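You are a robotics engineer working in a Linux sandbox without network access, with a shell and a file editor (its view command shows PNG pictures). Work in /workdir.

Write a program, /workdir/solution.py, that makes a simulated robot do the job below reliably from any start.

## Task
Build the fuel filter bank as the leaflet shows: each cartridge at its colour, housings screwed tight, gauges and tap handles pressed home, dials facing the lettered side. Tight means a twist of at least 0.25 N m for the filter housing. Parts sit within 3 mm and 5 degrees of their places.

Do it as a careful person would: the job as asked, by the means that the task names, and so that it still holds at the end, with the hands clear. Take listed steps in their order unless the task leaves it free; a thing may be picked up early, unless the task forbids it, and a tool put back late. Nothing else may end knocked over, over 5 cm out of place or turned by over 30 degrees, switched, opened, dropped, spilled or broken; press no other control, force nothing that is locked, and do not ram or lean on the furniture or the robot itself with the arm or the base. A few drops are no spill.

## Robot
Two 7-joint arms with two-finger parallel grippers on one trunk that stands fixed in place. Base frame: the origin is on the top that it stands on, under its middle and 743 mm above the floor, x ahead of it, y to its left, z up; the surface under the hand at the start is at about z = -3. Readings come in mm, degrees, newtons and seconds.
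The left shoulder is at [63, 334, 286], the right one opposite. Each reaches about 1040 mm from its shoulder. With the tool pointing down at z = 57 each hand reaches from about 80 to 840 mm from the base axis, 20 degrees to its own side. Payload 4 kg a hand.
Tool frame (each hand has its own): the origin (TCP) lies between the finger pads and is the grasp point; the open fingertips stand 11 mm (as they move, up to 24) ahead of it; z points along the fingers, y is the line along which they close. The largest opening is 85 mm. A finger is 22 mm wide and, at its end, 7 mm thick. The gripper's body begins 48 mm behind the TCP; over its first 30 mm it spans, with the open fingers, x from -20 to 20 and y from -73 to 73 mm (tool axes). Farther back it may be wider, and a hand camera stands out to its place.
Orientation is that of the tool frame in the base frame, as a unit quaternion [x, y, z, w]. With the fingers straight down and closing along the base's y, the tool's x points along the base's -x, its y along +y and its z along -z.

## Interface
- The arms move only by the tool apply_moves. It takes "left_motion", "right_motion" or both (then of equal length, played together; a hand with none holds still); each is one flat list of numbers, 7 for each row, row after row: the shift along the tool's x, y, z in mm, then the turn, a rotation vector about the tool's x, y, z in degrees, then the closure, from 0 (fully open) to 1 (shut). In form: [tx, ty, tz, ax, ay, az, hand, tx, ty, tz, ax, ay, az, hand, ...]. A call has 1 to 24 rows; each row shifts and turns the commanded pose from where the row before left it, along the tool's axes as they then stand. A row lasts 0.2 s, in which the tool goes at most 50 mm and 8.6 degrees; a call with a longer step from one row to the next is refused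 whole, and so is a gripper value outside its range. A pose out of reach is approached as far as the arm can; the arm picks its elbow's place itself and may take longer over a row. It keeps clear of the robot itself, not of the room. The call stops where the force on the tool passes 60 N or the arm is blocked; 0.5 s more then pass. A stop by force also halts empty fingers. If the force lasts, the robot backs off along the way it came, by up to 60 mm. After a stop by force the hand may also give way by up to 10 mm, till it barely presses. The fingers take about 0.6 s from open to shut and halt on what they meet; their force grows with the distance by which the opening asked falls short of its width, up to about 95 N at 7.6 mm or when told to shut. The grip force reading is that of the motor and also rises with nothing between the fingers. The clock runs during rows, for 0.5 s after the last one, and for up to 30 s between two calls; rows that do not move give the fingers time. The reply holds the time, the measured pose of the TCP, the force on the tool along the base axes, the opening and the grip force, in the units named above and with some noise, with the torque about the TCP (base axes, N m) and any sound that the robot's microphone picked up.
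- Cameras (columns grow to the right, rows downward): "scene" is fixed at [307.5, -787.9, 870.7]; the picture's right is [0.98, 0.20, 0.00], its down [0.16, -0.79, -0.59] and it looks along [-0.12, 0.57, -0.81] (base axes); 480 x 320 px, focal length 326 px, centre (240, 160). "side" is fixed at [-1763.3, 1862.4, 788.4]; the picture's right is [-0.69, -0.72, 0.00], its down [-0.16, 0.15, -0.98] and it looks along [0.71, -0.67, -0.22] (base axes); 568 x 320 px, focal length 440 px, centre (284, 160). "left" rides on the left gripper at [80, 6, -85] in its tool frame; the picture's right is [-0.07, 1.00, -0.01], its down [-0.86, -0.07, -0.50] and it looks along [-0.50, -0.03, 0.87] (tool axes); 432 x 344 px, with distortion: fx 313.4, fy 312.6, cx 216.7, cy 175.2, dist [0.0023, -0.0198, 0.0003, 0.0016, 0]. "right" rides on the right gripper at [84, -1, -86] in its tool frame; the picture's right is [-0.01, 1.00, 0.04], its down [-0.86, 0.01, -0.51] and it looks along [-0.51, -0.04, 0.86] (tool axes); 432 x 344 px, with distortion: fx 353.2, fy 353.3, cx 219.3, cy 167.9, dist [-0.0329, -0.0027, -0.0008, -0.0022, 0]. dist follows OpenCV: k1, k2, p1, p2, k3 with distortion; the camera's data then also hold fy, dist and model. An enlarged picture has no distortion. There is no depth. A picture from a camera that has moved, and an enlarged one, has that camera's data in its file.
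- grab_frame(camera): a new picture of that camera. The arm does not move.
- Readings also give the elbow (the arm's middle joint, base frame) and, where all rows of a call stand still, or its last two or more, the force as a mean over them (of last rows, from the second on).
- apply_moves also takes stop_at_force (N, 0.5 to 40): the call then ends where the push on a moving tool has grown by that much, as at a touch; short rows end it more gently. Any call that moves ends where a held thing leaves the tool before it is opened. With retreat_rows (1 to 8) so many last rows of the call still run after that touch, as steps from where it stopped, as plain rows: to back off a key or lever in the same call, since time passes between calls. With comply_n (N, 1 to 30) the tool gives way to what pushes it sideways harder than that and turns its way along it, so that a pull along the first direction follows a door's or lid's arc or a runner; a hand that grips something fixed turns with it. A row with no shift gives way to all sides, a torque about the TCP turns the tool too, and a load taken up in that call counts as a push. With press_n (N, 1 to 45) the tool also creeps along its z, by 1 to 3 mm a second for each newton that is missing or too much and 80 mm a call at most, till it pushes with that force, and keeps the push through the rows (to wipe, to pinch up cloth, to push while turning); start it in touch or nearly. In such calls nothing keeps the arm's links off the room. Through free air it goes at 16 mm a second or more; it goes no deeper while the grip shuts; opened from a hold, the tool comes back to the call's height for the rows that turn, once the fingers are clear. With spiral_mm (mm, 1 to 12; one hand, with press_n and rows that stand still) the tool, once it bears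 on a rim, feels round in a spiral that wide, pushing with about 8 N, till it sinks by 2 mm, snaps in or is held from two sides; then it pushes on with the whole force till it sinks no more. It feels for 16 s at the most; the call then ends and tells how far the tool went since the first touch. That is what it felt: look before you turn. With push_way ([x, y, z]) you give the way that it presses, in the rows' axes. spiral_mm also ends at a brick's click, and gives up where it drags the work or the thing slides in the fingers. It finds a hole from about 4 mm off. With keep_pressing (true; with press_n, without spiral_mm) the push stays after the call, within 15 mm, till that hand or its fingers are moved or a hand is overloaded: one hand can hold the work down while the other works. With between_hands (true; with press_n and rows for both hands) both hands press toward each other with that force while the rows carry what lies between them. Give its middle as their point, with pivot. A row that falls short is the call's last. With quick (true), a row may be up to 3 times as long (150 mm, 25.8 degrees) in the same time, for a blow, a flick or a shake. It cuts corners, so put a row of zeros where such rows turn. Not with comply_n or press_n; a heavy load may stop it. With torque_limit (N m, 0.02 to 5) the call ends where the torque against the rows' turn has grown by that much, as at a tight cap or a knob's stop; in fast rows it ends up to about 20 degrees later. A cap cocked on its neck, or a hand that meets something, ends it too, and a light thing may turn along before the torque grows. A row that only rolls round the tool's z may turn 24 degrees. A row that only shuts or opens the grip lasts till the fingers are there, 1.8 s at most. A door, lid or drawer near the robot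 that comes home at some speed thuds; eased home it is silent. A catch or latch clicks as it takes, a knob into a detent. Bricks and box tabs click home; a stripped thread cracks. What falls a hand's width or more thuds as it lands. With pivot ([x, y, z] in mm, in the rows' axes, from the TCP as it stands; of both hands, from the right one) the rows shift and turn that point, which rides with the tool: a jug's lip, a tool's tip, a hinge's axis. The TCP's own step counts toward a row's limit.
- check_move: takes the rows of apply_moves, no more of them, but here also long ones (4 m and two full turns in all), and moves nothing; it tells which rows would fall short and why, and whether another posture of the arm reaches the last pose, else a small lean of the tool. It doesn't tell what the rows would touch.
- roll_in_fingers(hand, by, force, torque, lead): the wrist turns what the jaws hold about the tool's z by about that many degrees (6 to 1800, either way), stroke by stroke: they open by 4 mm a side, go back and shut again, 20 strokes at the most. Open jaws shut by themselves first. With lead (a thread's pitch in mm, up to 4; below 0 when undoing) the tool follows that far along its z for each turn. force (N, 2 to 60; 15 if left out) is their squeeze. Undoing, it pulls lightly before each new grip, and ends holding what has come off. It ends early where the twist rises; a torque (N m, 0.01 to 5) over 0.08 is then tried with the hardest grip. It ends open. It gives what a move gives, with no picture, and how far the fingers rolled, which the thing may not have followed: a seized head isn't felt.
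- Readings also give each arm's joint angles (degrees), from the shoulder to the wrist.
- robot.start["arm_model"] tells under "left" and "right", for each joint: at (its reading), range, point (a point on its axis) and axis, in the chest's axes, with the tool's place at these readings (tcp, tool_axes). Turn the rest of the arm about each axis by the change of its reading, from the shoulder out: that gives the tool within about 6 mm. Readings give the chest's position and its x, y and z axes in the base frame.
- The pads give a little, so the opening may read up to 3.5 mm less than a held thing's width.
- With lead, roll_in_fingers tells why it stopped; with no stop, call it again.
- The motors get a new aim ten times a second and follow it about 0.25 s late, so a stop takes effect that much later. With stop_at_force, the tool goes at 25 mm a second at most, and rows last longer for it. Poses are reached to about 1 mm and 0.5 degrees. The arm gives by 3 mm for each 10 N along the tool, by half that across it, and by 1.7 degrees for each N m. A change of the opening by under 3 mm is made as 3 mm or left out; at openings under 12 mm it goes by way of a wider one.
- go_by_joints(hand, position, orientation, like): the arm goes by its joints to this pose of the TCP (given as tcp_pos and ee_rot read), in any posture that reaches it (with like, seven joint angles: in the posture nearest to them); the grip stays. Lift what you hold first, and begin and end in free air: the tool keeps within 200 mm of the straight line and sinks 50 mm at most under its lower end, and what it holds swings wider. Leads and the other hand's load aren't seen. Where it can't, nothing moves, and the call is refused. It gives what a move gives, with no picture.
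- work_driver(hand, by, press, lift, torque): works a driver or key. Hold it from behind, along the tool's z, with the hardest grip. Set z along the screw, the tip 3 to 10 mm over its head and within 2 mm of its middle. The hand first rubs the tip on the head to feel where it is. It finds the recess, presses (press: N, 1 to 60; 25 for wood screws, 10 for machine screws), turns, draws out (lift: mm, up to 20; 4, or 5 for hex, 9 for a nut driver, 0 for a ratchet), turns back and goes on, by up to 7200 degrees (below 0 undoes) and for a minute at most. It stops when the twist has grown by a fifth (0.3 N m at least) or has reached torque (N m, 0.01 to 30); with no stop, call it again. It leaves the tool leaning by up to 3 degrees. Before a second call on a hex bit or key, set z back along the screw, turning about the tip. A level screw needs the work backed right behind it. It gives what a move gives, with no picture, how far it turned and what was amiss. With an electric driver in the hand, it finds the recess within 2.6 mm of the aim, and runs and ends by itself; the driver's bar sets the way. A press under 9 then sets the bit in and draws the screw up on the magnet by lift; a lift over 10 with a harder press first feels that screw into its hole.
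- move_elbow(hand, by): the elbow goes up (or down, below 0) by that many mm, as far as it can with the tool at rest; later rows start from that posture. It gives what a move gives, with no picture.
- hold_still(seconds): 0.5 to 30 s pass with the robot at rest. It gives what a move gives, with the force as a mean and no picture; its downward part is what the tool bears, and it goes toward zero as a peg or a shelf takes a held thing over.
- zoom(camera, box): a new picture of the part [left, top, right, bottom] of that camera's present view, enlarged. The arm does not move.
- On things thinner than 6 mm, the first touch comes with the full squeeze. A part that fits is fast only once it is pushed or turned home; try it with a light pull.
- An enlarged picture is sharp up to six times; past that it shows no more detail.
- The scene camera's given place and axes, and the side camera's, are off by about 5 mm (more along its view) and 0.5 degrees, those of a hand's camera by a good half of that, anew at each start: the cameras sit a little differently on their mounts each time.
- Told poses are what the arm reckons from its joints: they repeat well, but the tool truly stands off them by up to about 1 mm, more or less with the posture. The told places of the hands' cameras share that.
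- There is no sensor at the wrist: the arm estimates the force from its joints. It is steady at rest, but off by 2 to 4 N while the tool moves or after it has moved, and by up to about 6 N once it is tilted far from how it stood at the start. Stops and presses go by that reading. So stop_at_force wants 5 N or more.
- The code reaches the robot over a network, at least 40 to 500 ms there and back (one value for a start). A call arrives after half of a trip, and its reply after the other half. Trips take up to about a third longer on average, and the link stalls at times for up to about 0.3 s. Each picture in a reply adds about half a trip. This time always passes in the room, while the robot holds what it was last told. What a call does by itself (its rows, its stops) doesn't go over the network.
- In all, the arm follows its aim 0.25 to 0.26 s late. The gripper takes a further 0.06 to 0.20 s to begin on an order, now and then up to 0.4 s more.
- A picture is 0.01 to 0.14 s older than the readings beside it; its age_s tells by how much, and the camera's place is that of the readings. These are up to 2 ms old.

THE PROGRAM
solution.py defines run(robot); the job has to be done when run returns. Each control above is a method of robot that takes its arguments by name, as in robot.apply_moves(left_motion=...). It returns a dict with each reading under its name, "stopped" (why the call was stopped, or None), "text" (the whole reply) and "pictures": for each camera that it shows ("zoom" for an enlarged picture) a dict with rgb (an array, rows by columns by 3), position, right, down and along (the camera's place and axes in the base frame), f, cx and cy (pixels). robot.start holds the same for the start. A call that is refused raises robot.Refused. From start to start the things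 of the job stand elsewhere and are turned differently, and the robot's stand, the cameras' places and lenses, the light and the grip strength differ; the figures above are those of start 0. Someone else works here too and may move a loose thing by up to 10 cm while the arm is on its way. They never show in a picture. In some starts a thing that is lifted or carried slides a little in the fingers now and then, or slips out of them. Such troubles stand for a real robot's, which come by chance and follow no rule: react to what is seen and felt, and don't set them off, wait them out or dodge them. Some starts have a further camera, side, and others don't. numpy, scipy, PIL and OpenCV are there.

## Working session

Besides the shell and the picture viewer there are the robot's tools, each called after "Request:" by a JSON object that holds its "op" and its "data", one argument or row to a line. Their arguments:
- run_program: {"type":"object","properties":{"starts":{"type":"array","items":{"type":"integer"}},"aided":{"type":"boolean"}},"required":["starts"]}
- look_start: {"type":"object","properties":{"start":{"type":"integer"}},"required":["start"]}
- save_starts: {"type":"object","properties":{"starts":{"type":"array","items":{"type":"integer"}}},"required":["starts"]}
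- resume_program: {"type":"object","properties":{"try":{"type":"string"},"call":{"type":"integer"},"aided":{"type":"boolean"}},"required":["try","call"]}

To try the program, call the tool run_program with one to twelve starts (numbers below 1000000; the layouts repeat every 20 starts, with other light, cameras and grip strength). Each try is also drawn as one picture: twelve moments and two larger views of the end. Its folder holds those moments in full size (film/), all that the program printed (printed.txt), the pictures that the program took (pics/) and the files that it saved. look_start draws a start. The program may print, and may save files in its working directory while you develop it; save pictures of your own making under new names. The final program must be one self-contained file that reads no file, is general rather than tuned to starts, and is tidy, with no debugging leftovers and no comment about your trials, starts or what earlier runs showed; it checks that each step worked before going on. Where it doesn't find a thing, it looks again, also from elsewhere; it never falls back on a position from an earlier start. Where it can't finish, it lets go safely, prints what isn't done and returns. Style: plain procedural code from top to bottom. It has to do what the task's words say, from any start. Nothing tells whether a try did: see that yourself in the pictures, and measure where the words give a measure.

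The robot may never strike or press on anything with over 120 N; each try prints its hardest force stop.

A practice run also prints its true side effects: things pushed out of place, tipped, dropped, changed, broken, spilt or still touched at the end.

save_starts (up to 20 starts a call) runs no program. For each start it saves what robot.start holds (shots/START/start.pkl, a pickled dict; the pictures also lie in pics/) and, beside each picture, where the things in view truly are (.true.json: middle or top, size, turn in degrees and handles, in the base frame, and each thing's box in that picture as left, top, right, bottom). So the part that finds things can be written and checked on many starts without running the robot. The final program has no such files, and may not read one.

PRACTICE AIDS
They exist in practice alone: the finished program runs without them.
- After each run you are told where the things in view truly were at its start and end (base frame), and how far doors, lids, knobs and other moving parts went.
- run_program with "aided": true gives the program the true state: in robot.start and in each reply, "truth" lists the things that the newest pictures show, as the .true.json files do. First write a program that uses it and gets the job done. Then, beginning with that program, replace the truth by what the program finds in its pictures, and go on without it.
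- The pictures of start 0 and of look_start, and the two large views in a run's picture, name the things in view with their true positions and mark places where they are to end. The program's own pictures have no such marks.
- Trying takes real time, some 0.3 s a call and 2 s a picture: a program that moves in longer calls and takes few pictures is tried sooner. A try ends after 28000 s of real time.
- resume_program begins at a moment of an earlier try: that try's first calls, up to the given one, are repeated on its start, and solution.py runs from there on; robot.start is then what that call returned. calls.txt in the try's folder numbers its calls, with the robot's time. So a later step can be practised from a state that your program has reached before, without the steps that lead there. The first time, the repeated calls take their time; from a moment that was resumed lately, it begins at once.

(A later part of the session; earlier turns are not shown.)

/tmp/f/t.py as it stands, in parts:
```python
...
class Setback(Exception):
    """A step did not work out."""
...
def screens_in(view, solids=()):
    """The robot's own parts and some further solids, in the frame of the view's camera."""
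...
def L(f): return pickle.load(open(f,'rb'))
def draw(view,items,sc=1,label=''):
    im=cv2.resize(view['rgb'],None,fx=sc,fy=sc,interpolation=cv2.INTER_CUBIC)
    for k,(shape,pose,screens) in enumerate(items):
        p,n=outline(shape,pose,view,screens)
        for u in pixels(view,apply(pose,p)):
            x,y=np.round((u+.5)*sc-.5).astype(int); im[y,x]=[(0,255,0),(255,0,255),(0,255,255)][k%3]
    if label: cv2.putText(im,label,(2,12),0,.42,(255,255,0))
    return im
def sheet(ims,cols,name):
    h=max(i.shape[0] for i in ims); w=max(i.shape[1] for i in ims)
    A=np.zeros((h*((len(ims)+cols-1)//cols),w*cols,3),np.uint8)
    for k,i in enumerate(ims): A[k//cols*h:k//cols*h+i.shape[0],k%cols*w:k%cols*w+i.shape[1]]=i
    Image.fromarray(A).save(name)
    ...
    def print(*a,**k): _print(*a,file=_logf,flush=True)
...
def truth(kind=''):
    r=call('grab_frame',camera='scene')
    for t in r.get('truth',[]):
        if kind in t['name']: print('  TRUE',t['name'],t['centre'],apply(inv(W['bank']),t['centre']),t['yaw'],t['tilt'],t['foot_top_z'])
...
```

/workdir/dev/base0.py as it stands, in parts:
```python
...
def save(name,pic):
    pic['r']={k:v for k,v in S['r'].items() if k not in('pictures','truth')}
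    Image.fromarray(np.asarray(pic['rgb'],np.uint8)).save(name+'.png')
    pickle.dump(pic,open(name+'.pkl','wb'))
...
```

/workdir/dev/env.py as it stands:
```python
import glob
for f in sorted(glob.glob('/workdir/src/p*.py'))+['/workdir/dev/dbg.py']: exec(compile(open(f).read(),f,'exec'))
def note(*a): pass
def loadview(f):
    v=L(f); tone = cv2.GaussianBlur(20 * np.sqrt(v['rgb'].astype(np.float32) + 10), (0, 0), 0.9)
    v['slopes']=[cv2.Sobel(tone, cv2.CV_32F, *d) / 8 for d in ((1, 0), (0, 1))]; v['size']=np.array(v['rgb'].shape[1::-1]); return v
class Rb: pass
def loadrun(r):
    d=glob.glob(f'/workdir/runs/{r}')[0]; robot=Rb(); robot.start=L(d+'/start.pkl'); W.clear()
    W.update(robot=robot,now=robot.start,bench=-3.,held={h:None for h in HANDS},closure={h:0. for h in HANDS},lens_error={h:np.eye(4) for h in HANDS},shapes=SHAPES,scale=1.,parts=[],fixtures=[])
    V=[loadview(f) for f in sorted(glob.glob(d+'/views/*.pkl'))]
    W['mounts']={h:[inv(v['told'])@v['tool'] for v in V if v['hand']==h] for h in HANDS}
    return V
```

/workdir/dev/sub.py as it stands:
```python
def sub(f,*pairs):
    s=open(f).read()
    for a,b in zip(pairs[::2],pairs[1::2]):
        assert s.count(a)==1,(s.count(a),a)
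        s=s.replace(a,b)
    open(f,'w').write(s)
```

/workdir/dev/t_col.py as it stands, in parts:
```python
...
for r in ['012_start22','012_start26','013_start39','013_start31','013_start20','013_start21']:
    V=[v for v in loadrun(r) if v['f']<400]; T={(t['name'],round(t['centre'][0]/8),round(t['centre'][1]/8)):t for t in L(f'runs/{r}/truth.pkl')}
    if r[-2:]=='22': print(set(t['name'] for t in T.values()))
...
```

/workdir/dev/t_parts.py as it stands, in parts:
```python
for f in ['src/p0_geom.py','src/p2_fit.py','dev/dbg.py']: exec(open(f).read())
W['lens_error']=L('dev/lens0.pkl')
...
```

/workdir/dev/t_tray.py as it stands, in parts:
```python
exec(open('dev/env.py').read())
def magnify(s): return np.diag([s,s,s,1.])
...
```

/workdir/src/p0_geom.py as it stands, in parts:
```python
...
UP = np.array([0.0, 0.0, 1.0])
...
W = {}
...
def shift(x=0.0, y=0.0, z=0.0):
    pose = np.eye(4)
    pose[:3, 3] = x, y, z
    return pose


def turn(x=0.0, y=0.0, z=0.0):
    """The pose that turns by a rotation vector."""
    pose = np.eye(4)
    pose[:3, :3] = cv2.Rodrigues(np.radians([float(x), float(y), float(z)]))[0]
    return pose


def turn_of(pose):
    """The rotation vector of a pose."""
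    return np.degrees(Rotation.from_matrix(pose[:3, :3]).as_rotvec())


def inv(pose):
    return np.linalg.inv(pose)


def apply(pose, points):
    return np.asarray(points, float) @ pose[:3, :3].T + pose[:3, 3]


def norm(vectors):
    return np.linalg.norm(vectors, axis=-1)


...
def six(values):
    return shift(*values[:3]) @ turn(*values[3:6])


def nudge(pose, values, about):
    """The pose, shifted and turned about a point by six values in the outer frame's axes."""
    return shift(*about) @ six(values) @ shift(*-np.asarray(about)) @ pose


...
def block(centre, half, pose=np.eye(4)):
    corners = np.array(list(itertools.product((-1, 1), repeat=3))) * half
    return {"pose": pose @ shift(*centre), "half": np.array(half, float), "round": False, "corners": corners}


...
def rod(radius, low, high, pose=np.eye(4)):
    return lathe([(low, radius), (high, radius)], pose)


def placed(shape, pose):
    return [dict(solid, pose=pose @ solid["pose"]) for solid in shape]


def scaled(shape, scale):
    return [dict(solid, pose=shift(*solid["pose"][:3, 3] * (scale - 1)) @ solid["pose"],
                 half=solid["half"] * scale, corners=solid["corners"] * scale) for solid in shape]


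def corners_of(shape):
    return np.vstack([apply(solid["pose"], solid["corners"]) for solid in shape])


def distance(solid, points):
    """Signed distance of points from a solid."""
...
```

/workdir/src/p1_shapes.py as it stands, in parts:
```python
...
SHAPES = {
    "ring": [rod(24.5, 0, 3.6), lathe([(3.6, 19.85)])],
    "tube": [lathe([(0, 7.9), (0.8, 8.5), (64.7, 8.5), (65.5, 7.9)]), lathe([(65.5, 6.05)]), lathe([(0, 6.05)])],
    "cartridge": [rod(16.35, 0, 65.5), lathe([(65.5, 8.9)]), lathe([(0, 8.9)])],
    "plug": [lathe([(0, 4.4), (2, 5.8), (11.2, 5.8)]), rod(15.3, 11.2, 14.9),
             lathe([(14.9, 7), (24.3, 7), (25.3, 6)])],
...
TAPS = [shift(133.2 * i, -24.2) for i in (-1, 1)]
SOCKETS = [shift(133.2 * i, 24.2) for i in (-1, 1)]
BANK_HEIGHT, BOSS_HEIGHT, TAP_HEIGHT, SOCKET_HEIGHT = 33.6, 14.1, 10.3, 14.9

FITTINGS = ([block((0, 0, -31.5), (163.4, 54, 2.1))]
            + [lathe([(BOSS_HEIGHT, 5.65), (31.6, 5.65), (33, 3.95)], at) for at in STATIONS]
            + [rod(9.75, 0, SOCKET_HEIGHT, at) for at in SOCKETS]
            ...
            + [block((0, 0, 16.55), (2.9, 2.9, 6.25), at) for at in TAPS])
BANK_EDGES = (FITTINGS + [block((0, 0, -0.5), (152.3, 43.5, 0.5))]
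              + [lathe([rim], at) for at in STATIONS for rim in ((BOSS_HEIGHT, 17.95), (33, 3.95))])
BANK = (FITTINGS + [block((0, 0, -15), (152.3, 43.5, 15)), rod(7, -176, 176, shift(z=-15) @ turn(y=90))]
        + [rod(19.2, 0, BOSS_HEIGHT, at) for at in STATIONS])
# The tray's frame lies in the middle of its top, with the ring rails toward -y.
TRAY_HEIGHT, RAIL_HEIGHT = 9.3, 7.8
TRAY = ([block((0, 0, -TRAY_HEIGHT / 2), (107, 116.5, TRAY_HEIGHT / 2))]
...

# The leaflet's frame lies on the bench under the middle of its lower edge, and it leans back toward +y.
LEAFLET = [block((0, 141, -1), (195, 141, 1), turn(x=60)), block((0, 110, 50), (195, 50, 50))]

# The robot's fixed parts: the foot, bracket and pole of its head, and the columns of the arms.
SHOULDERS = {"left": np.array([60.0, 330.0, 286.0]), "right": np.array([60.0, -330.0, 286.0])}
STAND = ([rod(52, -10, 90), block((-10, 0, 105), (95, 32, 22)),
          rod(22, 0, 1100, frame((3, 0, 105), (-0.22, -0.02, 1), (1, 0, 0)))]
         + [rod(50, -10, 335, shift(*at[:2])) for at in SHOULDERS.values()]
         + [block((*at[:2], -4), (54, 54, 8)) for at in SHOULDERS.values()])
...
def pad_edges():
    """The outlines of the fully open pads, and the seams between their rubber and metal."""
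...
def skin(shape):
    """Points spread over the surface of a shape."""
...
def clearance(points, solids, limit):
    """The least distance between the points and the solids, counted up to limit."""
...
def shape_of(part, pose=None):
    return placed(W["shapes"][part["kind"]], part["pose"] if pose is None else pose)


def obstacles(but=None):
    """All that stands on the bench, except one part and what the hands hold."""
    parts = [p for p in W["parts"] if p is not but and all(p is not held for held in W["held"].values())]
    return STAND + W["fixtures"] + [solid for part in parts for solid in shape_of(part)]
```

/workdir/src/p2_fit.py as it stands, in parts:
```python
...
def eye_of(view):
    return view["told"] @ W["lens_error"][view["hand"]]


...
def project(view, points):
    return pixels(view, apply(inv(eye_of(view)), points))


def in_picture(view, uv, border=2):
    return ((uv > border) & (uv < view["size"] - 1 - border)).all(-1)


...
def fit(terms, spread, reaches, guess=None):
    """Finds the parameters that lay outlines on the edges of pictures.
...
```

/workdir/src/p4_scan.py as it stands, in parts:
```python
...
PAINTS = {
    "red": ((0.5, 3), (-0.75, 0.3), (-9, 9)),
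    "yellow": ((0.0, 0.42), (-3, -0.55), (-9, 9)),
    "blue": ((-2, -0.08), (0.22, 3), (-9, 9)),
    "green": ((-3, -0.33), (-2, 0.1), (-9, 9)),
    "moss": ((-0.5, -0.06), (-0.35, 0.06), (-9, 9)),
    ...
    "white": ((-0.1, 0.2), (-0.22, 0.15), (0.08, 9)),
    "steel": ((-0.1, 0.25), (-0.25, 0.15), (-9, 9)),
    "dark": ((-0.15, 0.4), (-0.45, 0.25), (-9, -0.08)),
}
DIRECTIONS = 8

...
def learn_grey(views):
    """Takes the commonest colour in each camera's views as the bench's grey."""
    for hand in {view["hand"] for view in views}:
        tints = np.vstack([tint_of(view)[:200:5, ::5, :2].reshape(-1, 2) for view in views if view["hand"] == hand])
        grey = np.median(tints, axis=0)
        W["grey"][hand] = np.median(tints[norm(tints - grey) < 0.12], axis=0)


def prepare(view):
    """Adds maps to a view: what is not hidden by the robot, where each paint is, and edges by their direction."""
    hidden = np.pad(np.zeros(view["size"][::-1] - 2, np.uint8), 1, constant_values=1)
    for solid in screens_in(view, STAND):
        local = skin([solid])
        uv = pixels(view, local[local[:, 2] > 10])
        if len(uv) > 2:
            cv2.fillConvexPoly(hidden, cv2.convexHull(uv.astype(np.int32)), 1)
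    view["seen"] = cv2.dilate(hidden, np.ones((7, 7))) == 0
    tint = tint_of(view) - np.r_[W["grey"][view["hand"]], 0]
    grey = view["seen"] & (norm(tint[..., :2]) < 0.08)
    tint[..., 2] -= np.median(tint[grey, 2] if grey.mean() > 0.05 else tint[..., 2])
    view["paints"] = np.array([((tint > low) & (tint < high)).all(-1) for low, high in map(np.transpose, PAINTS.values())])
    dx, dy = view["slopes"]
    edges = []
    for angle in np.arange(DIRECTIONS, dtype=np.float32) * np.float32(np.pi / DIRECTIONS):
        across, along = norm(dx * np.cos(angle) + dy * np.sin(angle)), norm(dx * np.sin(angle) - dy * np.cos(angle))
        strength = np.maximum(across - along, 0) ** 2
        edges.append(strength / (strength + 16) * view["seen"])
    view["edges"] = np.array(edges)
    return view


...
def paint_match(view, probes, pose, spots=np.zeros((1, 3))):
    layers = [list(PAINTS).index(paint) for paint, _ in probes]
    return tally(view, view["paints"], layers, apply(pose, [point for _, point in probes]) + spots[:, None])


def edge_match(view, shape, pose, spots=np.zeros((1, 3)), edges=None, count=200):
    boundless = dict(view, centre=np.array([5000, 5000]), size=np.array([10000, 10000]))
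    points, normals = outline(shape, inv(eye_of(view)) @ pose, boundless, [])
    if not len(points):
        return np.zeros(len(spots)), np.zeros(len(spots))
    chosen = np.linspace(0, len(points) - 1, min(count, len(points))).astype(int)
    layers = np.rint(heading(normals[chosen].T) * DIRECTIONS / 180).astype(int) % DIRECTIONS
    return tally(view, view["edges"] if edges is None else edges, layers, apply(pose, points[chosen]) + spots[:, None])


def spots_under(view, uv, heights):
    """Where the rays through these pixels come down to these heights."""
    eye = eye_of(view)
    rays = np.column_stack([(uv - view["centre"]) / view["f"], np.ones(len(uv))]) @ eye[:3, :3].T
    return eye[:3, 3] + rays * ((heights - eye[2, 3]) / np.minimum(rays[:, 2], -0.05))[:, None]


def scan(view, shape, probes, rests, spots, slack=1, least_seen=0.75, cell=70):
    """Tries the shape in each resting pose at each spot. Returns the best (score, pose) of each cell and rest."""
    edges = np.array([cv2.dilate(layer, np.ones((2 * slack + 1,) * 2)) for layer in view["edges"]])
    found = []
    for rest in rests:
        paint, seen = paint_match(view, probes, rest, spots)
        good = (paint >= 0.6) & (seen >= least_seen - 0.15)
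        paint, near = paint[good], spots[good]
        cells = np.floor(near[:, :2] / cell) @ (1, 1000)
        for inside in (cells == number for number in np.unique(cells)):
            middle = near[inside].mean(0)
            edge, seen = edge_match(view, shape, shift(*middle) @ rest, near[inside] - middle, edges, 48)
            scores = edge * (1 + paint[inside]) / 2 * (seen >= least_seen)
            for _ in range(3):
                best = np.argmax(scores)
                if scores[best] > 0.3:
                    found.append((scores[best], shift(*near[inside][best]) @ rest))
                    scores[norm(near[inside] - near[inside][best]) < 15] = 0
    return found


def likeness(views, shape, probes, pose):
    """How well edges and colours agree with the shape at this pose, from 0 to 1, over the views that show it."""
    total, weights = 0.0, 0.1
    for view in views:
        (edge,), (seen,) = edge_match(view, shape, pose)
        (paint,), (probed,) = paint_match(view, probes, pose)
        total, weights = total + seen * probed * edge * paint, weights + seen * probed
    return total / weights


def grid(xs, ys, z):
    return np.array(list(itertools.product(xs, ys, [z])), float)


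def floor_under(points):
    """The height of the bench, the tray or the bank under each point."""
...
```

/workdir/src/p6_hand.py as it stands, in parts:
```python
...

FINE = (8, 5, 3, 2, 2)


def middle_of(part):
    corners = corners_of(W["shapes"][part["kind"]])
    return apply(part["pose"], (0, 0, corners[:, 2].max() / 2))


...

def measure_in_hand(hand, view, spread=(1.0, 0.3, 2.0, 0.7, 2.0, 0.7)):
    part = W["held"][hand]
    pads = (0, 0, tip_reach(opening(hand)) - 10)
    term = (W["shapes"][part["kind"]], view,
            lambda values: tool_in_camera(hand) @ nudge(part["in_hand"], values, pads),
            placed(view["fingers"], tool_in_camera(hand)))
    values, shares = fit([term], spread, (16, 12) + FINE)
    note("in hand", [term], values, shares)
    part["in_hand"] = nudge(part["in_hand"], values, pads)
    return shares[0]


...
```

View /workdir/v/a.png

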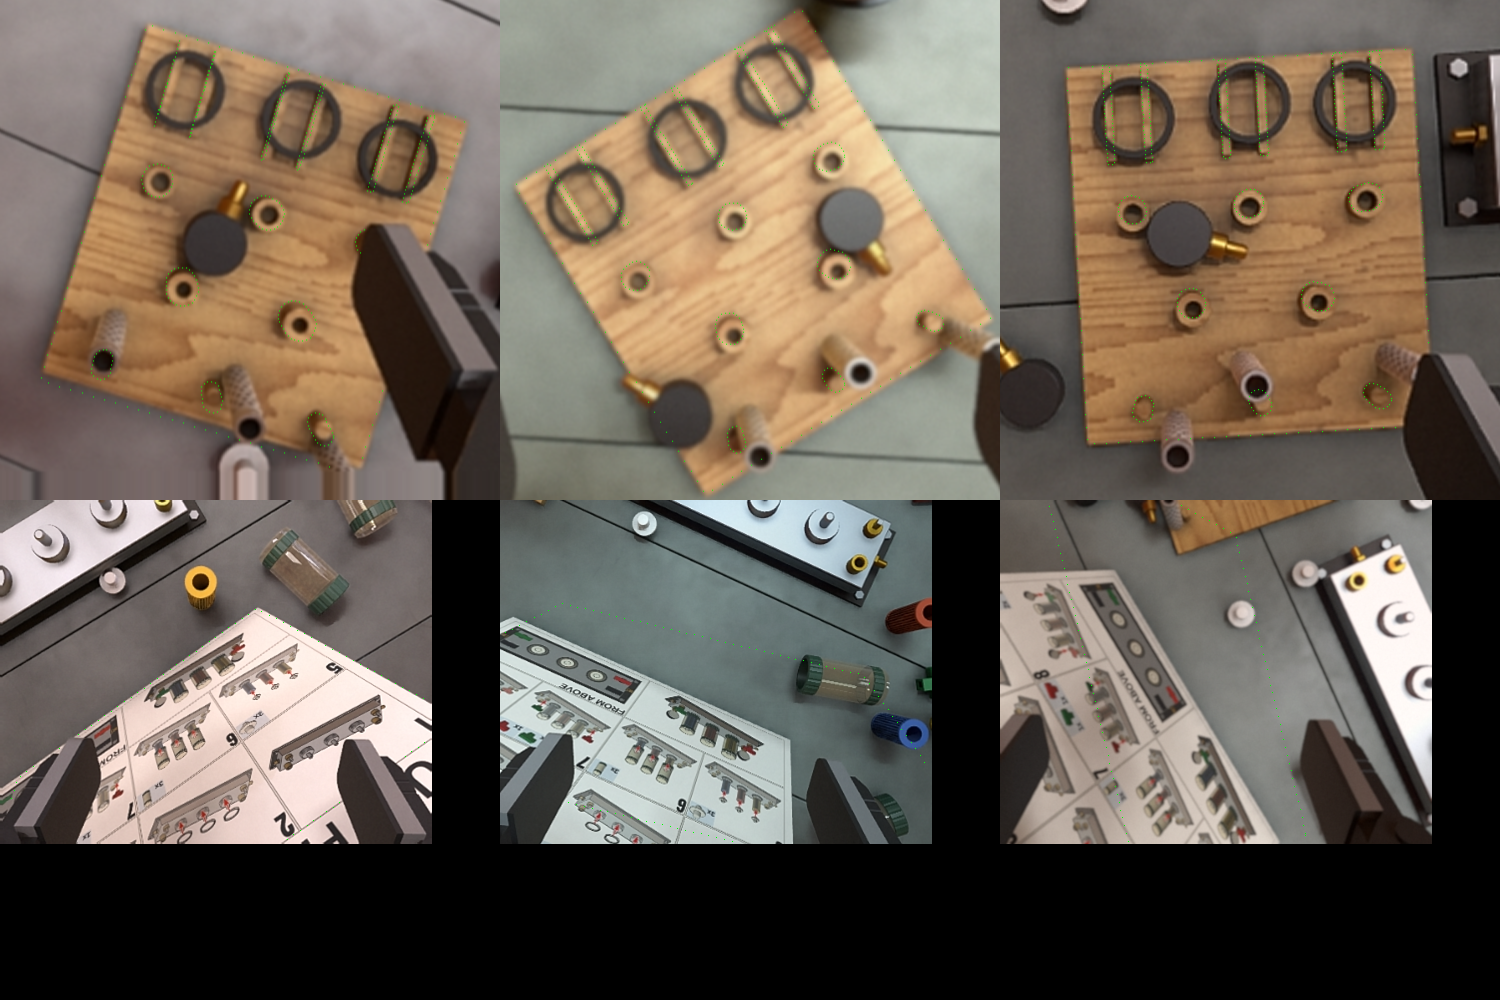

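```bash
cd /workdir && python3 - <<'EOF'
exec(open('dev/sub.py').read())
s=open('src/p1_shapes.py').read()
a=s.index('TRAY_HEIGHT, RAIL_HEIGHT ='); b=s.index("# The leaflet's frame")
s=s[:a]+'''TRAY_HEIGHT, RAIL_HEIGHT = 8.8, 7.9
TRAY = ([block((0, 0, -TRAY_HEIGHT / 2), (106.5, 116, TRAY_HEIGHT / 2))]
        + [rod(9.7, 0, 14.6, shift(70.7 * i, -26.2)) for i in (-1, 0, 1)]
        + [rod(9.5, 0, 16.6, shift(37.8 * i, 32.2)) for i in (-1, 1)]
        + [rod(5.7, 0, 17, shift(70.7 * i, 93.7)) for i in (-1, 0, 1)]
        + [block((70.7 * i + 11.5 * j, -85.7, RAIL_HEIGHT / 2), (2.6, 29.6, RAIL_HEIGHT / 2))
           for i in (-1, 0, 1) for j in (-1, 1)])

'''+s[b:]
open('src/p1_shapes.py','w').write(s)
sub('src/p0_geom.py','def turn_of(','''def magnify(scale):
    return np.diag([scale, scale, scale, 1.0])


def turn_of(''')
sub('src/p4_scan.py','''    "steel":''','''    "paper": ((0.02, 0.35), (-0.3, 0.06), (-0.3, 9)),
    "steel":''','def prepare(view):','def prepare(view, screens=()):','screens_in(view, STAND):','screens_in(view, STAND + list(screens)):',
'what is not hidden by the robot','what the robot and the screens leave seen')
s=open('src/p6_hand.py').read()
a=s.index('def middle_of'); b=s.index('def measure_in_hand')
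open('src/p6_hand.py','w').write(s[:a].replace('FINE = (8, 5, 3, 2, 2)\n\n\n','')+s[b:])
EOF
cat > src/p4b_find.py <<'EOF'
# ---------------------------------------------------------------- finding the bank, the tray and the leaflet

FINE = (8, 5, 3, 2, 2)


def find_fixture(views, shape, probes, rests, spots, least_seen):
    """The likeliest pose of a large thing, or None."""
    found = []
    for view in views:
        ahead = spots[in_picture(view, project(view, spots), 20)]
        found += scan(view, shape, probes, rests, ahead, 2, least_seen, 2000)
    poses = [pose for _, pose in sorted(found, key=lambda item: -item[0])[:40]]
    scores = [likeness(views, shape, probes, pose) for pose in poses]
    return poses[np.argmax(scores)] if poses and max(scores) > 0.15 else None


def showing(views, shape, pose, share):
    return [view for view in views if edge_match(view, shape, pose)[1][0] > share]


def slide_to_fit(views, shape, pose):
    terms = [(shape, view, lambda values, eye=inv(eye_of(view)): eye @ pose @ shift(*values[:2]) @ turn(z=values[2]),
              screens_in(view, STAND)) for view in showing(views, shape, pose, 0.1)]
    values, shares = fit(terms, (5, 5, 2), FINE)
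    note("slide", terms, values, shares)
    return pose @ shift(*values[:2]) @ turn(z=values[2])


def find_bank(views):
    """The bank's pose, with its scale folded in, or None."""
    probes = [("brass", at[:3, 3] + (side, 0, 9)) for at in TAPS + SOCKETS for side in (-7, 7)]
    rests = [turn(z=spin) @ magnify(scale) @ shift(z=BANK_HEIGHT)
             for spin in range(-117, -62, 3) for scale in np.arange(0.9, 1.24, 0.04)]
    return find_fixture(views, BANK_EDGES, probes, rests, grid(range(130, 470, 4), range(-500, 501, 4), W["bench"]), 0.6)


def calibrate(bank, views, pad_views):
    """Fits the bank's pose and scale and how each camera sits, to views of the bank and of the finger pads."""
    def errors(values):
        return {"left": six(values[7:13]), "right": six(values[13:19])}

    def bank_at(values):
        return bank @ six(values) @ magnify(1 + values[6])

    def pad_term(view):
        mount = np.mean(W["mounts"][view["hand"]], axis=0)
        return pad_edges(), view, lambda values: inv(errors(values)[view["hand"]]) @ mount, []

    spread = (5, 5, 8, 0.05, 0.05, 2, 0.04) + (2, 2, 3, 0.3, 0.3, 0.3) * 2
    views = showing(views, BANK_EDGES, bank, 0.25)
    terms = [(BANK_EDGES, view, lambda values, v=view: inv(v["told"] @ errors(values)[v["hand"]]) @ bank_at(values),
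              screens_in(view, STAND)) for view in views]
    values, _ = fit(terms, spread, (10, 8, 6, 4, 3))
    values, _ = fit(terms + [pad_term(view) for view in views], spread, (14, 10, 8, 6, 4, 3), values)
    terms += [pad_term(view) for view in pad_views]
    values, shares = fit(terms, spread, (16, 12) + FINE, values)
    note("calibrate", terms, values, shares)
    if np.median(shares) < 0.6:
        raise Setback("the bank is not clearly seen")
    W["lens_error"] = errors(values)
    W["scale"] = norm(bank_at(values)[:3, 0])
    W["bank"] = bank_at(values) @ magnify(1 / W["scale"])
    W["bench"] = W["bank"][2, 3] - BANK_HEIGHT * W["scale"]
    W["shapes"] = {kind: scaled(shape, W["scale"]) for kind, shape in SHAPES.items()}


def surroundings(right, left):
    """Walls for the arms to keep inside of: behind the bench and at its two ends."""
    return [block((930, 0, 500), (100, 1500, 900))] + [block((300, y, 500), (900, 100, 900))
                                                       for y in (right - 100, left + 100)]


def find_fixtures(views):
    """Finds the tray and the leaflet, and lists all that the arms have to keep clear of."""
    scale, bench, middle = W["scale"], W["bench"], W["bank"][1, 3]
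    tray = scaled(TRAY, scale)
    tray_pose = find_fixture(views, tray[:1], [("wood", (x, y, 0)) for x in (-90, 0, 90) for y in (-50, 60)],
                             [turn(z=spin) @ shift(z=TRAY_HEIGHT * scale) for spin in range(-135, -44, 3)],
                             grid(range(110, 560, 4), middle + np.arange(-640, 640, 4), bench), 0.6)
    margin = [("paper", apply(LEAFLET[0]["pose"], (x, -137, 0))) for x in range(-180, 181, 72)]
    leaflet_pose = find_fixture(views, LEAFLET[:1], margin, [turn(z=spin) for spin in range(-112, -67, 2)],
                                grid(range(400, 640, 4), middle + np.arange(-240, 240, 4), bench), 0.3)
    if tray_pose is None or leaflet_pose is None:
        raise Setback("the tray or the leaflet is not seen")
    bank = placed(scaled(BANK, scale), W["bank"])
    W["tray"] = placed(tray, slide_to_fit(views, tray[:6], tray_pose))
    W["leaflet"] = placed(LEAFLET, slide_to_fit(views, LEAFLET[:1], leaflet_pose))
    W["floors"] = [solid for solid in bank + W["tray"] if solid["half"][:2].min() > 30]
    W["fixtures"] = bank + W["tray"] + W["leaflet"] + surroundings(middle - 820, middle + 820)


# ---------------------------------------------------------------- finding the parts

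PART_LIST = {("ring", None): 3, ("tube", None): 3, ("cartridge", "yellow"): 1, ("cartridge", "red"): 1,
             ("cartridge", "blue"): 1, ("plug", None): 3, ("housing", None): 3, ("handle", "red"): 1,
             ("handle", "green"): 1, ("gauge", None): 2}

# The ways in which each kind can rest on a flat top: its turn about x and y, and the turn about the vertical
# after which it looks the same again.
RESTS = {"ring": [(0, 0, 1)],
         "tube": [(0, 0, 1), (90, 0, 180)],
         "cartridge": [(0, 0, 1), (90, 0, 180)],
         "plug": [(0, 0, 1), (180, 0, 1), (45, 0, 360), (131.5, 0, 360)],
         "housing": [(0, 0, 1), (180, 0, 1), (90, 0, 360)],
         "handle": [(0, 0, 180), (180, 0, 180), (90, 0, 360), (0, 46, 360)],
         "gauge": [(90, 0, 360), (-90, 0, 360), (0, 69, 360)]}


def height_of(kind):
    return corners_of(W["shapes"][kind])[:, 2].max()


def middle_of(part):
    return apply(part["pose"], (0, 0, height_of(part["kind"]) / 2))


def resting_poses(kind):
    """For each way of resting, the poses with the part's middle at the origin, and the height of that middle."""
    for x, y, period in RESTS[kind]:
        pose = turn(x, y) @ shift(z=-height_of(kind) / 2)
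        step = 15 if kind in ("plug", "handle") else 7.5
        yield ([turn(z=spin) @ pose for spin in np.arange(0, period, step)],
               -corners_of(placed(W["shapes"][kind], pose))[:, 2].min())


def probes_of(kind, colour, pose):
    """Points of a part, and the paint that is seen in their direction."""
    def circle(paint, z, radius):
        return [(paint, apply(turn(z=spin), (radius, 0, z))) for spin in range(0, 360, 90)]

    upright, face_up = abs(pose[2, 2]) > 0.9, pose[2, 1] < -0.7
    probes = {"ring": circle("dark", 2.5, 22.2),
              "tube": circle("steel", 20, 3) + circle("steel", 50, 3),
              "cartridge": circle(colour, 12, 11.5) + circle(colour, 60, 11.5),
              "plug": circle("white", 13, 11) + circle("white", 18, 2),
              "housing": circle("moss", 8, 22 if upright else 8) + circle("moss", 85, 22 if upright else 8),
              "handle": circle(colour, 6, 3) + [(colour, (x, 0, 19)) for x in (-17, -8, 8, 17)],
              "gauge": [("brass", (0, 0, z)) for z in (3, 7, 11, 15)] + circle("steel" if face_up else "dark", 42, 7)}
    return [(paint, np.array(point) * W["scale"]) for paint, point in probes[kind]]


def refine(part, views, spread, reaches):
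    """The pose that fits the views best, starting from the part's, and how well it fits the last of them."""
    centre = middle_of(part)
    others = [s for s in obstacles(but=part) if -1 < distance(s, centre) < 250 and corners_of([s])[:, 2].max() > centre[2]]
    terms = [(W["shapes"][part["kind"]], view,
              lambda values, eye=inv(eye_of(view)): eye @ nudge(part["pose"], values, centre),
              screens_in(view, others)) for view in views]
    values, shares = fit(terms, spread, reaches)
    note("refine", terms, values, shares)
    return nudge(part["pose"], values, centre), shares[-1]


def busy_pixels(view, paint, size):
    """Pixels with this paint and with edges of most directions within size pixels of them."""
    window = np.ones((size // 2 | 1,) * 2)
    maps = [view["paints"][list(PAINTS).index(paint)] & view["seen"], *(view["edges"] > 0.6)]
    near = [cv2.dilate(layer[::2, ::2].astype(np.uint8), window) for layer in maps]
    return 2 * np.argwhere((near[0] > 0) & (sum(near[1:]) > 4) & view["seen"][::2, ::2])[:, ::-1]


def overlap(part, solids):
    """How deep the part would stick in these solids."""
    return -clearance(skin(shape_of(part)), solids, 0.0)


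def candidates(kind, colour, views, near=None, within=1e4):
    """Parts of this sort that the views may show, each with a score."""
    shape, found = W["shapes"][kind], []
    for view in views:
        size = int(1.2 * max(height_of(kind), 50) * view["f"] / eye_of(view)[2, 3])
        uv = busy_pixels(view, probes_of(kind, colour, np.eye(4))[0][0], size)
        for rests, height in resting_poses(kind):
            floors = floor_under(spots_under(view, uv, W["bench"] + height + 5))
            if kind == "ring":
                floors += RAIL_HEIGHT * W["scale"] * np.isclose(floors - W["bench"], TRAY_HEIGHT * W["scale"])
            spots = spots_under(view, uv, floors + height)
            spots = spots if near is None else spots[norm(spots - near) < within]
            found += scan(view, shape, probes_of(kind, colour, rests[0]), rests, spots)
    parts, tried = [], []
    for _, pose in sorted(found, key=lambda item: -item[0]):
        part = {"kind": kind, "colour": colour, "pose": pose, "done": False, "tried": []}
        rivals = [other for other in tried if norm(middle_of(other) - middle_of(part)) < 14]
        if len(rivals) > 3 or any(norm(turn_of(inv(other["pose"]) @ pose)) < 25 for other in rivals):
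            continue
        tried.append(dict(part))
        if overlap(part, W["fixtures"]) > 7.5:
            continue
        seeing = showing(views, shape, pose, 0.6)
        options = [(refine(part, seeing, spread, (4, 3, 2, 2))[0], handicap)
                   for spread, handicap in (((3, 3, 0.3, 0.3, 0.3, 6), 0), ((3, 3, 5, 6, 6, 6), 0.04))]
        scores = [likeness(seeing, shape, probes_of(kind, colour, p), p) - handicap for p, handicap in options]
        parts.append(dict(part, pose=options[np.argmax(scores)][0], score=max(scores)))
        if len(parts) >= 6 + 5 * PART_LIST[kind, colour]:
            break
    return parts


def choose(found):
    """Adds the best of the candidates to the known parts, as far as parts of their sort are missing."""
    for part in sorted(found, key=lambda p: -p["score"]):
        sort = part["kind"], part["colour"]
        missing = PART_LIST[sort] - sum((p["kind"], p["colour"]) == sort for p in W["parts"])
        if missing and part["score"] > 0.35 and overlap(part, obstacles()) < 5:
            W["parts"].append(part)


EOF
cat > dev/t_find.py <<'EOF'
exec(open('dev/env.py').read())
ims=[]
for r in sys.argv[1:]:
    A=loadrun(r); V=[v for v in A if v['f']<400]; W['grey']={}; t=time.time(); learn_grey(V); [prepare(v) for v in V]
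    ck=f'/tmp/fx_{r}.pkl'
    if os.path.exists(ck): W.update(L(ck))
    else:
        calibrate(find_bank(V[:9]),V,[v for v in A if v['f']>400 and abs(v['centre'][0]-216)>150]); find_fixtures(V)
        pickle.dump({k:v for k,v in W.items() if k not in('robot','now')},open(ck,'wb'))
    t1=time.time(); [prepare(v,W['leaflet']) for v in V]
    F=[p for k,c in PART_LIST for p in candidates(k,c,V)]; choose(F)
    print(r,f'{t1-t:.0f}s {time.time()-t1:.0f}s leaf',W['leaflet'][0]['pose'][:2,3],len(W['parts']))
    T={(t['name'],round(t['centre'][0]/8),round(t['centre'][1]/8)):t for t in L(f'runs/{r}/truth.pkl')}.values()
    tilt=lambda p: int(np.degrees(np.arccos(np.clip(p['pose'][2,2],-1,1))))
    def err(p): return min([norm(middle_of(p)-t['centre']) for t in T if p['kind'] in t['name']]+[99])
    print('  ',' '.join(f"{p['kind'][:3]}{p['score']:.2f}/{tilt(p)}/{err(p):.0f}".replace('0.','.') for p in sorted(W['parts'],key=lambda p:p['kind'])))
    rest=[p for p in F if all(p is not q for q in W['parts']) and overlap(p,W['fixtures'])<5]
    print('   rest',' '.join(f"{p['kind'][:3]}{p['score']:.2f}/{tilt(p)}/{err(p):.0f}".replace('0.','.') for p in sorted(rest,key=lambda p:-p['score'])[:12]))
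    for p in sorted(W['parts'],key=lambda p:p['kind']):
        v=min(showing(V,W['shapes'][p['kind']],p['pose'],.6),key=lambda v:norm(project(v,middle_of(p))-(216,120)))
        ims.append(cv2.getRectSubPix(draw(v,[(W['shapes'][p['kind']],inv(eye_of(v))@p['pose'],[])]),(84,84),tuple(project(v,middle_of(p)))))
    ims+=[ims[-1]*0]*(19-len(W['parts']))
sheet(ims,19,f'v/f_{sys.argv[1][-2:]}.png')
EOF
cat > dev/tf.sh <<'EOF'
cd /workdir; export OMP_NUM_THREADS=1
python3 dev/t_find.py 012_start22 013_start39 013_start31 > /tmp/o1 2>&1 & python3 dev/t_find.py 012_start26 013_start20 013_start21 > /tmp/o2 2>&1; wait; cat /tmp/o1 /tmp/o2
python3 -c "
import numpy as np; from PIL import Image
Image.fromarray(np.vstack([np.array(Image.open(f'v/f_{n}.png')) for n in (22,26)])).save('v/a.png')"
EOF
bash dev/tf.sh
```

```text
Traceback (most recent call last):
  File "/workdir/dev/t_find.py", line 8, in <module>
    calibrate(find_bank(V[:9]),V,[v for v in A if v['f']>400 and abs(v['centre'][0]-216)>150]); find_fixtures(V)
                                                                                                ~~~~~~~~~~~~~^^^
  File "/workdir/src/p4b_find.py", line 84, in find_fixtures
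    raise Setback("the tray or the leaflet is not seen")
Setback: the tray or the leaflet is not seen
Traceback (most recent call last):
  File "/workdir/dev/t_find.py", line 8, in <module>
    calibrate(find_bank(V[:9]),V,[v for v in A if v['f']>400 and abs(v['centre'][0]-216)>150]); find_fixtures(V)
                                                                                                ~~~~~~~~~~~~~^^^
  File "/workdir/src/p4b_find.py", line 84, in find_fixtures
    raise Setback("the tray or the leaflet is not seen")
Setback: the tray or the leaflet is not seenTraceback (most recent call last):
  File "<string>", line 3, in <module>
    Image.fromarray(np.vstack([np.array(Image.open(f'v/f_{n}.png')) for n in (22,26)])).save('v/a.png')
                                        ~~~~~~~~~~^^^^^^^^^^^^^^^^
    fp = builtins.open(filename, "rb")
FileNotFoundError: [Errno 2] No such file or directory: 'v/f_22.png'
```

```bash
cd /workdir && python3 - <<'EOF'
exec(open('dev/sub.py').read())
sub('src/p1_shapes.py','''block((0, 110, 50), (195, 50, 50))]
''','''block((0, 110, 50), (195, 50, 50))]
LEAFLET_EDGES = [block((0, 0, 0), (195, 0, 0))] + [block((x, 60, 0), (0, 60, 0), turn(x=60)) for x in (-195, 195)]
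''')
sub('src/p4b_find.py','find_fixture(views, LEAFLET[:1],','find_fixture(views, LEAFLET_EDGES,','slide_to_fit(views, LEAFLET[:1],','slide_to_fit(views, LEAFLET_EDGES,',
'project(view, spots), 20)]','project(view, spots), -40)]')
EOF
bash dev/tf.sh
```

```text
012_start22 17s 79s leaf [611.28 -96.95] 19
   car.93/0/0 car.91/0/0 car.90/0/0 gau.74/90/2 gau.74/90/2 han.86/90/99 han.76/90/99 hou.52/90/0 hou.48/90/4 hou.48/90/0 plu.78/0/1 plu.69/0/0 plu.55/44/4 rin.88/0/0 rin.87/0/1 rin.84/0/1 tub.65/0/2 tub.60/0/1 tub.57/90/99
   rest gau.73/89/99 gau.72/89/99 han.60/45/99 han.60/0/99 plu.60/131/3 plu.60/131/3 han.59/46/99 rin.59/3/9 han.57/46/99 han.55/46/99 han.54/0/99 gau.53/68/99
013_start39 33s 143s leaf [557.91 443.31] 18
   car.94/0/2 car.89/0/2 car.89/0/2 gau.70/90/1 gau.66/90/99 han.79/89/99 han.74/89/99 hou.63/90/2 hou.52/90/1 plu.85/0/2 plu.84/179/2 plu.83/0/1 rin.85/0/1 rin.84/0/1 rin.82/0/1 tub.72/89/99 tub.58/0/1 tub.56/0/1
   rest plu.80/0/2 plu.80/179/2 plu.71/131/2 plu.70/40/2 plu.68/32/2 plu.67/33/2 plu.66/179/1 gau.66/90/99 gau.63/90/1 plu.63/132/5 han.62/46/99 han.61/45/99
013_start31 28s 145s leaf [ 540.45 -389.37] 19
   car.93/0/1 car.92/0/1 car.88/0/1 gau.72/90/0 gau.71/90/0 han.82/89/99 han.65/89/99 hou.66/90/1 hou.50/89/1 hou.48/90/1 plu.81/0/1 plu.80/179/1 plu.77/0/1 rin.84/0/0 rin.83/0/1 rin.82/0/1 tub.55/0/1 tub.54/0/99 tub.53/0/1
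   rest plu.75/0/1 gau.71/90/53 gau.71/90/53 plu.69/28/2 plu.68/179/1 plu.65/44/3 plu.65/179/1 plu.63/44/1 plu.61/36/1 gau.60/90/9 gau.60/90/9 plu.59/131/1
012_start26 18s 58s leaf [629.22 327.44] 19
   car.92/0/1 car.89/0/1 car.82/0/1 gau.66/87/2 gau.66/87/2 han.83/90/99 han.69/90/99 hou.63/89/2 hou.54/92/3 hou.45/86/8 plu.74/1/3 plu.74/1/3 plu.70/0/3 rin.85/0/2 rin.80/0/1 rin.77/2/2 tub.72/89/99 tub.58/89/99 tub.56/0/2
   rest han.69/0/99 plu.69/179/1 plu.68/179/1 plu.65/44/3 plu.64/44/3 gau.62/88/99 gau.62/88/99 plu.62/131/3 han.61/2/99 han.61/45/99 han.61/46/99 plu.58/133/4
013_start20 30s 120s leaf [597.99 -46.35] 19
   car.95/0/1 car.91/0/1 car.87/0/1 gau.77/90/99 gau.77/90/99 han.83/90/99 han.72/89/99 hou.56/90/1 hou.49/90/3 hou.43/90/1 plu.87/0/1 plu.81/179/1 plu.77/0/1 rin.83/0/1 rin.83/0/1 rin.83/0/1 tub.57/0/1 tub.49/0/1 tub.47/89/99
   rest plu.76/0/1 plu.76/179/1 han.76/46/99 gau.74/90/1 han.72/0/99 gau.69/90/1 plu.67/34/2 plu.67/179/1 han.62/46/99 plu.60/131/3 han.60/0/99 plu.59/42/1
013_start21 28s 139s leaf [ 607.38 -228.71] 19
   car.93/0/0 car.93/0/1 car.92/0/1 gau.73/90/72 gau.62/90/72 han.79/89/99 han.59/90/99 hou.55/90/1 hou.49/90/1 hou.41/90/4 plu.85/0/1 plu.83/0/1 plu.77/0/1 rin.86/0/1 rin.86/0/1 rin.86/0/0 tub.54/0/0 tub.53/0/0 tub.53/0/1
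   rest han.75/2/99 plu.71/179/0 plu.67/35/1 han.62/45/99 plu.62/38/2 rin.61/0/99 han.60/43/99 plu.60/179/1 car.58/89/99 car.57/90/99 gau.57/90/6 plu.56/136/2
```

View /workdir/v/a.png

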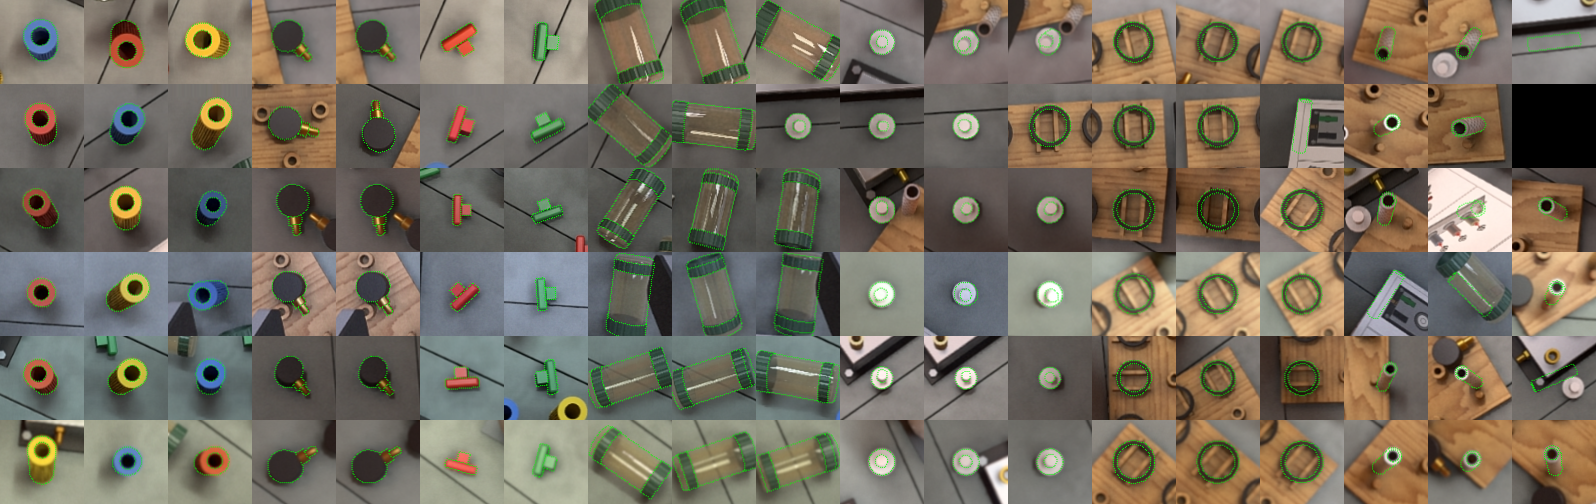

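```bash
cd /workdir && python3 - <<'EOF'
exec(open('dev/sub.py').read())
s=open('src/p4b_find.py').read()
a=s.index('def find_fixture('); b=s.index('def showing')
s=s[:a]+'''def find_fixture(views, shape, probes, rests, spots):
    """The pose of a large thing that agrees best with all the views together, or None."""
    best, best_pose = 0.4, None
    for rest in rests:
        ahead = spots
        for probe in (probes[::3], probes):
            ahead = ahead[pooled([paint_match(view, probe, rest, ahead) for view in views]) > 0.4]
        if len(ahead):
            middle = np.median(ahead, axis=0)
            scores = pooled([edge_match(view, shape, shift(*middle) @ rest, ahead - middle, 2, 60) for view in views])
            if scores.max() > best:
                best, best_pose = scores.max(), shift(*ahead[np.argmax(scores)]) @ rest
    return best_pose


'''+s[b:]
open('src/p4b_find.py','w').write(s)
sub('src/p4b_find.py','find_fixture(views, BANK_EDGES, probes, rests, grid(range(130, 470, 4), range(-500, 501, 4), W["bench"]), 0.6)',
'find_fixture(views, BANK_PLATES, probes, rests, grid(range(140, 440, 5), range(-480, 481, 5), W["bench"]))',
', bench), 0.6)',', bench))',', bench), 0.3)',', bench))','LEAFLET_EDGES, margin','LEAFLET[:1], margin','LEAFLET_EDGES, leaflet','LEAFLET[:1], leaflet',
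'return -clearance(skin(shape_of(part)), solids, 0.0)','''axis = apply(part["pose"], np.linspace(0, height_of(part["kind"]), 9)[:, None] * UP)
    return -clearance(np.vstack([skin(shape_of(part)), axis]), solids, 0.0)''',
'''and overlap(part, obstacles()) < 5:''','''and apart and overlap(part, obstacles()) < 5:''',
'''        if missing and''','''        apart = all(norm(middle_of(p) - middle_of(part)) > 12 for p in W["parts"])
        if missing and''',
'''"tube": circle("steel", 20, 3) + circle("steel", 50, 3),''','''"tube": (circle("black", 65, 1.5) if upright else circle("steel", 20, 3)) + circle("steel", 55, 7),''',
'''# after which it looks the same again.
RESTS = {"ring": [(0, 0, 1)],
         "tube": [(0, 0, 1), (90, 0, 180)],
         "cartridge": [(0, 0, 1), (90, 0, 180)],
         "plug": [(0, 0, 1), (180, 0, 1), (45, 0, 360), (131.5, 0, 360)],
         "housing": [(0, 0, 1), (180, 0, 1), (90, 0, 360)],
         "handle": [(0, 0, 180), (180, 0, 180), (90, 0, 360), (0, 46, 360)],
         "gauge": [(90, 0, 360), (-90, 0, 360), (0, 69, 360)]}
''','''# after which it looks the same again. The rare ones come of a fall.
USUAL_RESTS = {"ring": [(0, 0, 1)], "tube": [(0, 0, 1)], "cartridge": [(0, 0, 1)], "plug": [(0, 0, 1)],
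               "housing": [(0, 0, 1), (90, 0, 360)], "handle": [(0, 0, 180), (180, 0, 180), (90, 0, 360)],
               "gauge": [(90, 0, 360)]}
RARE_RESTS = {"ring": [], "tube": [(90, 0, 180)], "cartridge": [(90, 0, 180)],
              "plug": [(180, 0, 1), (45, 0, 360), (131.5, 0, 360)], "housing": [(180, 0, 1)], "handle": [(0, 46, 360)],
              "gauge": [(-90, 0, 360), (0, 69, 360), (0, 0, 180)]}
''','def resting_poses(kind):','def resting_poses(kind, rare):','in RESTS[kind]:','in USUAL_RESTS[kind] + RARE_RESTS[kind] * rare:',
'def candidates(kind, colour, views, near','def candidates(kind, colour, views, rare=False, near','in resting_poses(kind):','in resting_poses(kind, rare):',
'''        seeing = showing(views, shape, pose, 0.6)
''','''        seeing = [view for view in views if in_picture(view, project(view, middle_of(part)))]
        seeing = showing(seeing, shape, pose, 0.6)
''','len(parts) >= 6 + 5 *','len(parts) >= 2 + 6 * rare + 5 *')
sub('src/p1_shapes.py','''LEAFLET_EDGES = [block((0, 0, 0), (195, 0, 0))] + [block((x, 60, 0), (0, 60, 0), turn(x=60)) for x in (-195, 195)]
''','','''FITTINGS = ([block((0, 0, -31.5), (163.4, 54, 2.1))]
''','''BANK_PLATES = [block((0, 0, -31.5), (163.4, 54, 2.1)), block((0, 0, -0.5), (152.3, 43.5, 0.5))]
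FITTINGS = (BANK_PLATES[:1]
''','FITTINGS + [block((0, 0, -0.5), (152.3, 43.5, 0.5))]','FITTINGS + BANK_PLATES[1:]')
s=open('src/p4_scan.py').read()
a=s.index('def likeness('); b=s.index('def grid')
s=s[:a]+'''def pooled(matches):
    """The mean of (match, share seen) pairs from several views, by what each has seen."""
    return sum(match * seen for match, seen in matches) / (0.1 + sum(seen for _, seen in matches))


def likeness(views, shape, probes, pose):
    """How well edges and colours agree with the shape at this pose, from 0 to 1, over the views that show it."""
    pairs = [(edge_match(view, shape, pose), paint_match(view, probes, pose)) for view in views]
    return float(np.sum(pooled([(edge * paint, seen * probed) for (edge, seen), (paint, probed) in pairs])))


'''+s[b:]
open('src/p4_scan.py','w').write(s)
sub('src/p4_scan.py','''    view["edges"] = np.array(edges)
''','''    view["edges"] = [np.array([cv2.dilate(layer, np.ones((size, size))) for layer in edges]) for size in (1, 3, 5)]
''','edges=None, count=200','slack=0, count=200','view["edges"] if edges is None else edges','view["edges"][slack]',
''', slack=1, least_seen=0.75, cell=70):''','):','''    edges = np.array([cv2.dilate(layer, np.ones((2 * slack + 1,) * 2)) for layer in view["edges"]])
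''','','least_seen - 0.15','0.6','/ cell)','/ 90)','middle, edges, 48','middle, 1, 48','>= least_seen','>= 0.75')
sub('src/p4b_find.py','view["edges"] > 0.6','view["edges"][0] > 0.6')
sub('src/p4_scan.py','''(-9, -0.08)),
''','''(-9, -0.08)),
    "black": ((-0.3, 0.4), (-0.4, 0.3), (-9, -0.8)),
''')
EOF
rm /tmp/fx_*; bash dev/tf.sh
```

```text
012_start22 19s 22s leaf [609.92 -91.28] 17
   car.91/0/7 car.73/0/7 car.69/0/7 gau.74/89/99 gau.73/90/1 han.85/89/99 han.55/0/99 hou.43/90/7 hou.41/90/6 plu.78/0/1 plu.69/0/1 rin.88/0/0 rin.87/0/0 rin.84/0/1 tub.63/0/1 tub.63/0/1 tub.48/2/99
   rest han.55/179/99 han.55/0/99 rin.52/0/99 han.51/179/99 rin.50/1/11 han.46/0/99 rin.45/0/15 gau.44/89/99 rin.43/0/12 han.42/0/99 tub.42/0/1 han.41/0/99
013_start39 33s 36s leaf [557.41 432.41] 18
   car.94/0/2 car.89/0/2 car.89/0/2 gau.66/90/99 gau.63/90/1 han.79/89/99 han.74/89/99 hou.63/90/2 hou.52/90/1 plu.85/0/2 plu.83/0/1 plu.80/0/2 rin.85/0/1 rin.84/0/1 rin.82/0/1 tub.64/0/1 tub.59/0/1 tub.57/0/1
   rest han.63/179/99 han.60/1/99 han.54/179/99 han.53/0/99 hou.46/90/3 rin.46/0/99 plu.43/0/99 han.43/0/99 han.42/0/99 han.38/0/99 hou.37/92/3 han.36/0/99
013_start31 31s 36s leaf [ 539.28 -388.55] 19
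   car.93/0/1 car.92/0/1 car.88/0/1 gau.71/90/0 gau.71/90/53 han.82/89/99 han.65/89/99 hou.66/90/1 hou.50/89/1 hou.48/90/1 plu.81/0/1 plu.77/0/1 plu.75/0/1 rin.84/0/0 rin.83/0/1 rin.81/0/1 tub.57/0/1 tub.54/0/1 tub.53/0/1
   rest han.64/0/99 gau.55/90/8 han.55/179/99 rin.54/0/99 han.51/0/99 rin.45/0/99 han.43/0/99 han.41/179/99 hou.41/90/4 han.39/0/99 hou.37/90/3 hou.35/89/4
012_start26 16s 16s leaf [637.42 328.17] 18
   car.92/0/1 car.89/0/1 car.81/0/1 gau.62/88/99 gau.62/87/2 han.83/90/99 han.69/90/99 hou.63/89/2 hou.54/92/3 plu.74/1/3 plu.73/1/3 plu.70/0/3 rin.85/0/2 rin.79/1/1 rin.78/2/2 tub.64/0/2 tub.58/0/1 tub.44/1/2
   rest han.66/0/99 han.63/3/99 han.57/179/99 han.53/179/99 han.46/0/99 hou.46/86/8 hou.44/90/1 plu.44/0/88 rin.37/0/99 rin.36/0/99 gau.36/89/99 gau.35/91/24
013_start20 30s 31s leaf [598.04 -48.21] 18
   car.95/0/1 car.91/0/1 car.87/0/1 gau.77/90/99 gau.69/90/1 han.83/90/99 han.70/89/99 hou.56/90/1 hou.43/90/1 plu.87/0/1 plu.77/0/1 plu.76/0/1 rin.83/0/1 rin.83/0/1 rin.83/0/1 tub.63/0/1 tub.62/0/1 tub.60/0/1
   rest han.72/0/99 han.68/179/99 han.61/0/99 han.53/0/99 hou.49/90/3 han.47/0/99 rin.44/0/99 rin.43/0/99 gau.39/89/99 rin.38/0/99 rin.36/0/13 gau.36/89/99
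013_start21 27s 37s leaf [ 612.14 -215.8 ] 18
   car.93/0/0 car.93/0/1 car.92/0/1 gau.73/90/72 gau.58/89/6 han.78/89/99 han.59/90/99 hou.55/90/1 hou.49/90/1 plu.85/0/1 plu.83/0/1 plu.77/0/1 rin.87/0/1 rin.86/0/1 rin.86/0/0 tub.57/0/2 tub.54/0/0 tub.45/0/1
   rest han.75/2/99 han.63/179/99 rin.60/0/99 rin.48/3/99 han.45/175/99 gau.45/89/99 hou.41/90/4 car.41/0/99 han.41/0/99 han.40/0/99 hou.39/90/3 gau.39/90/99
```

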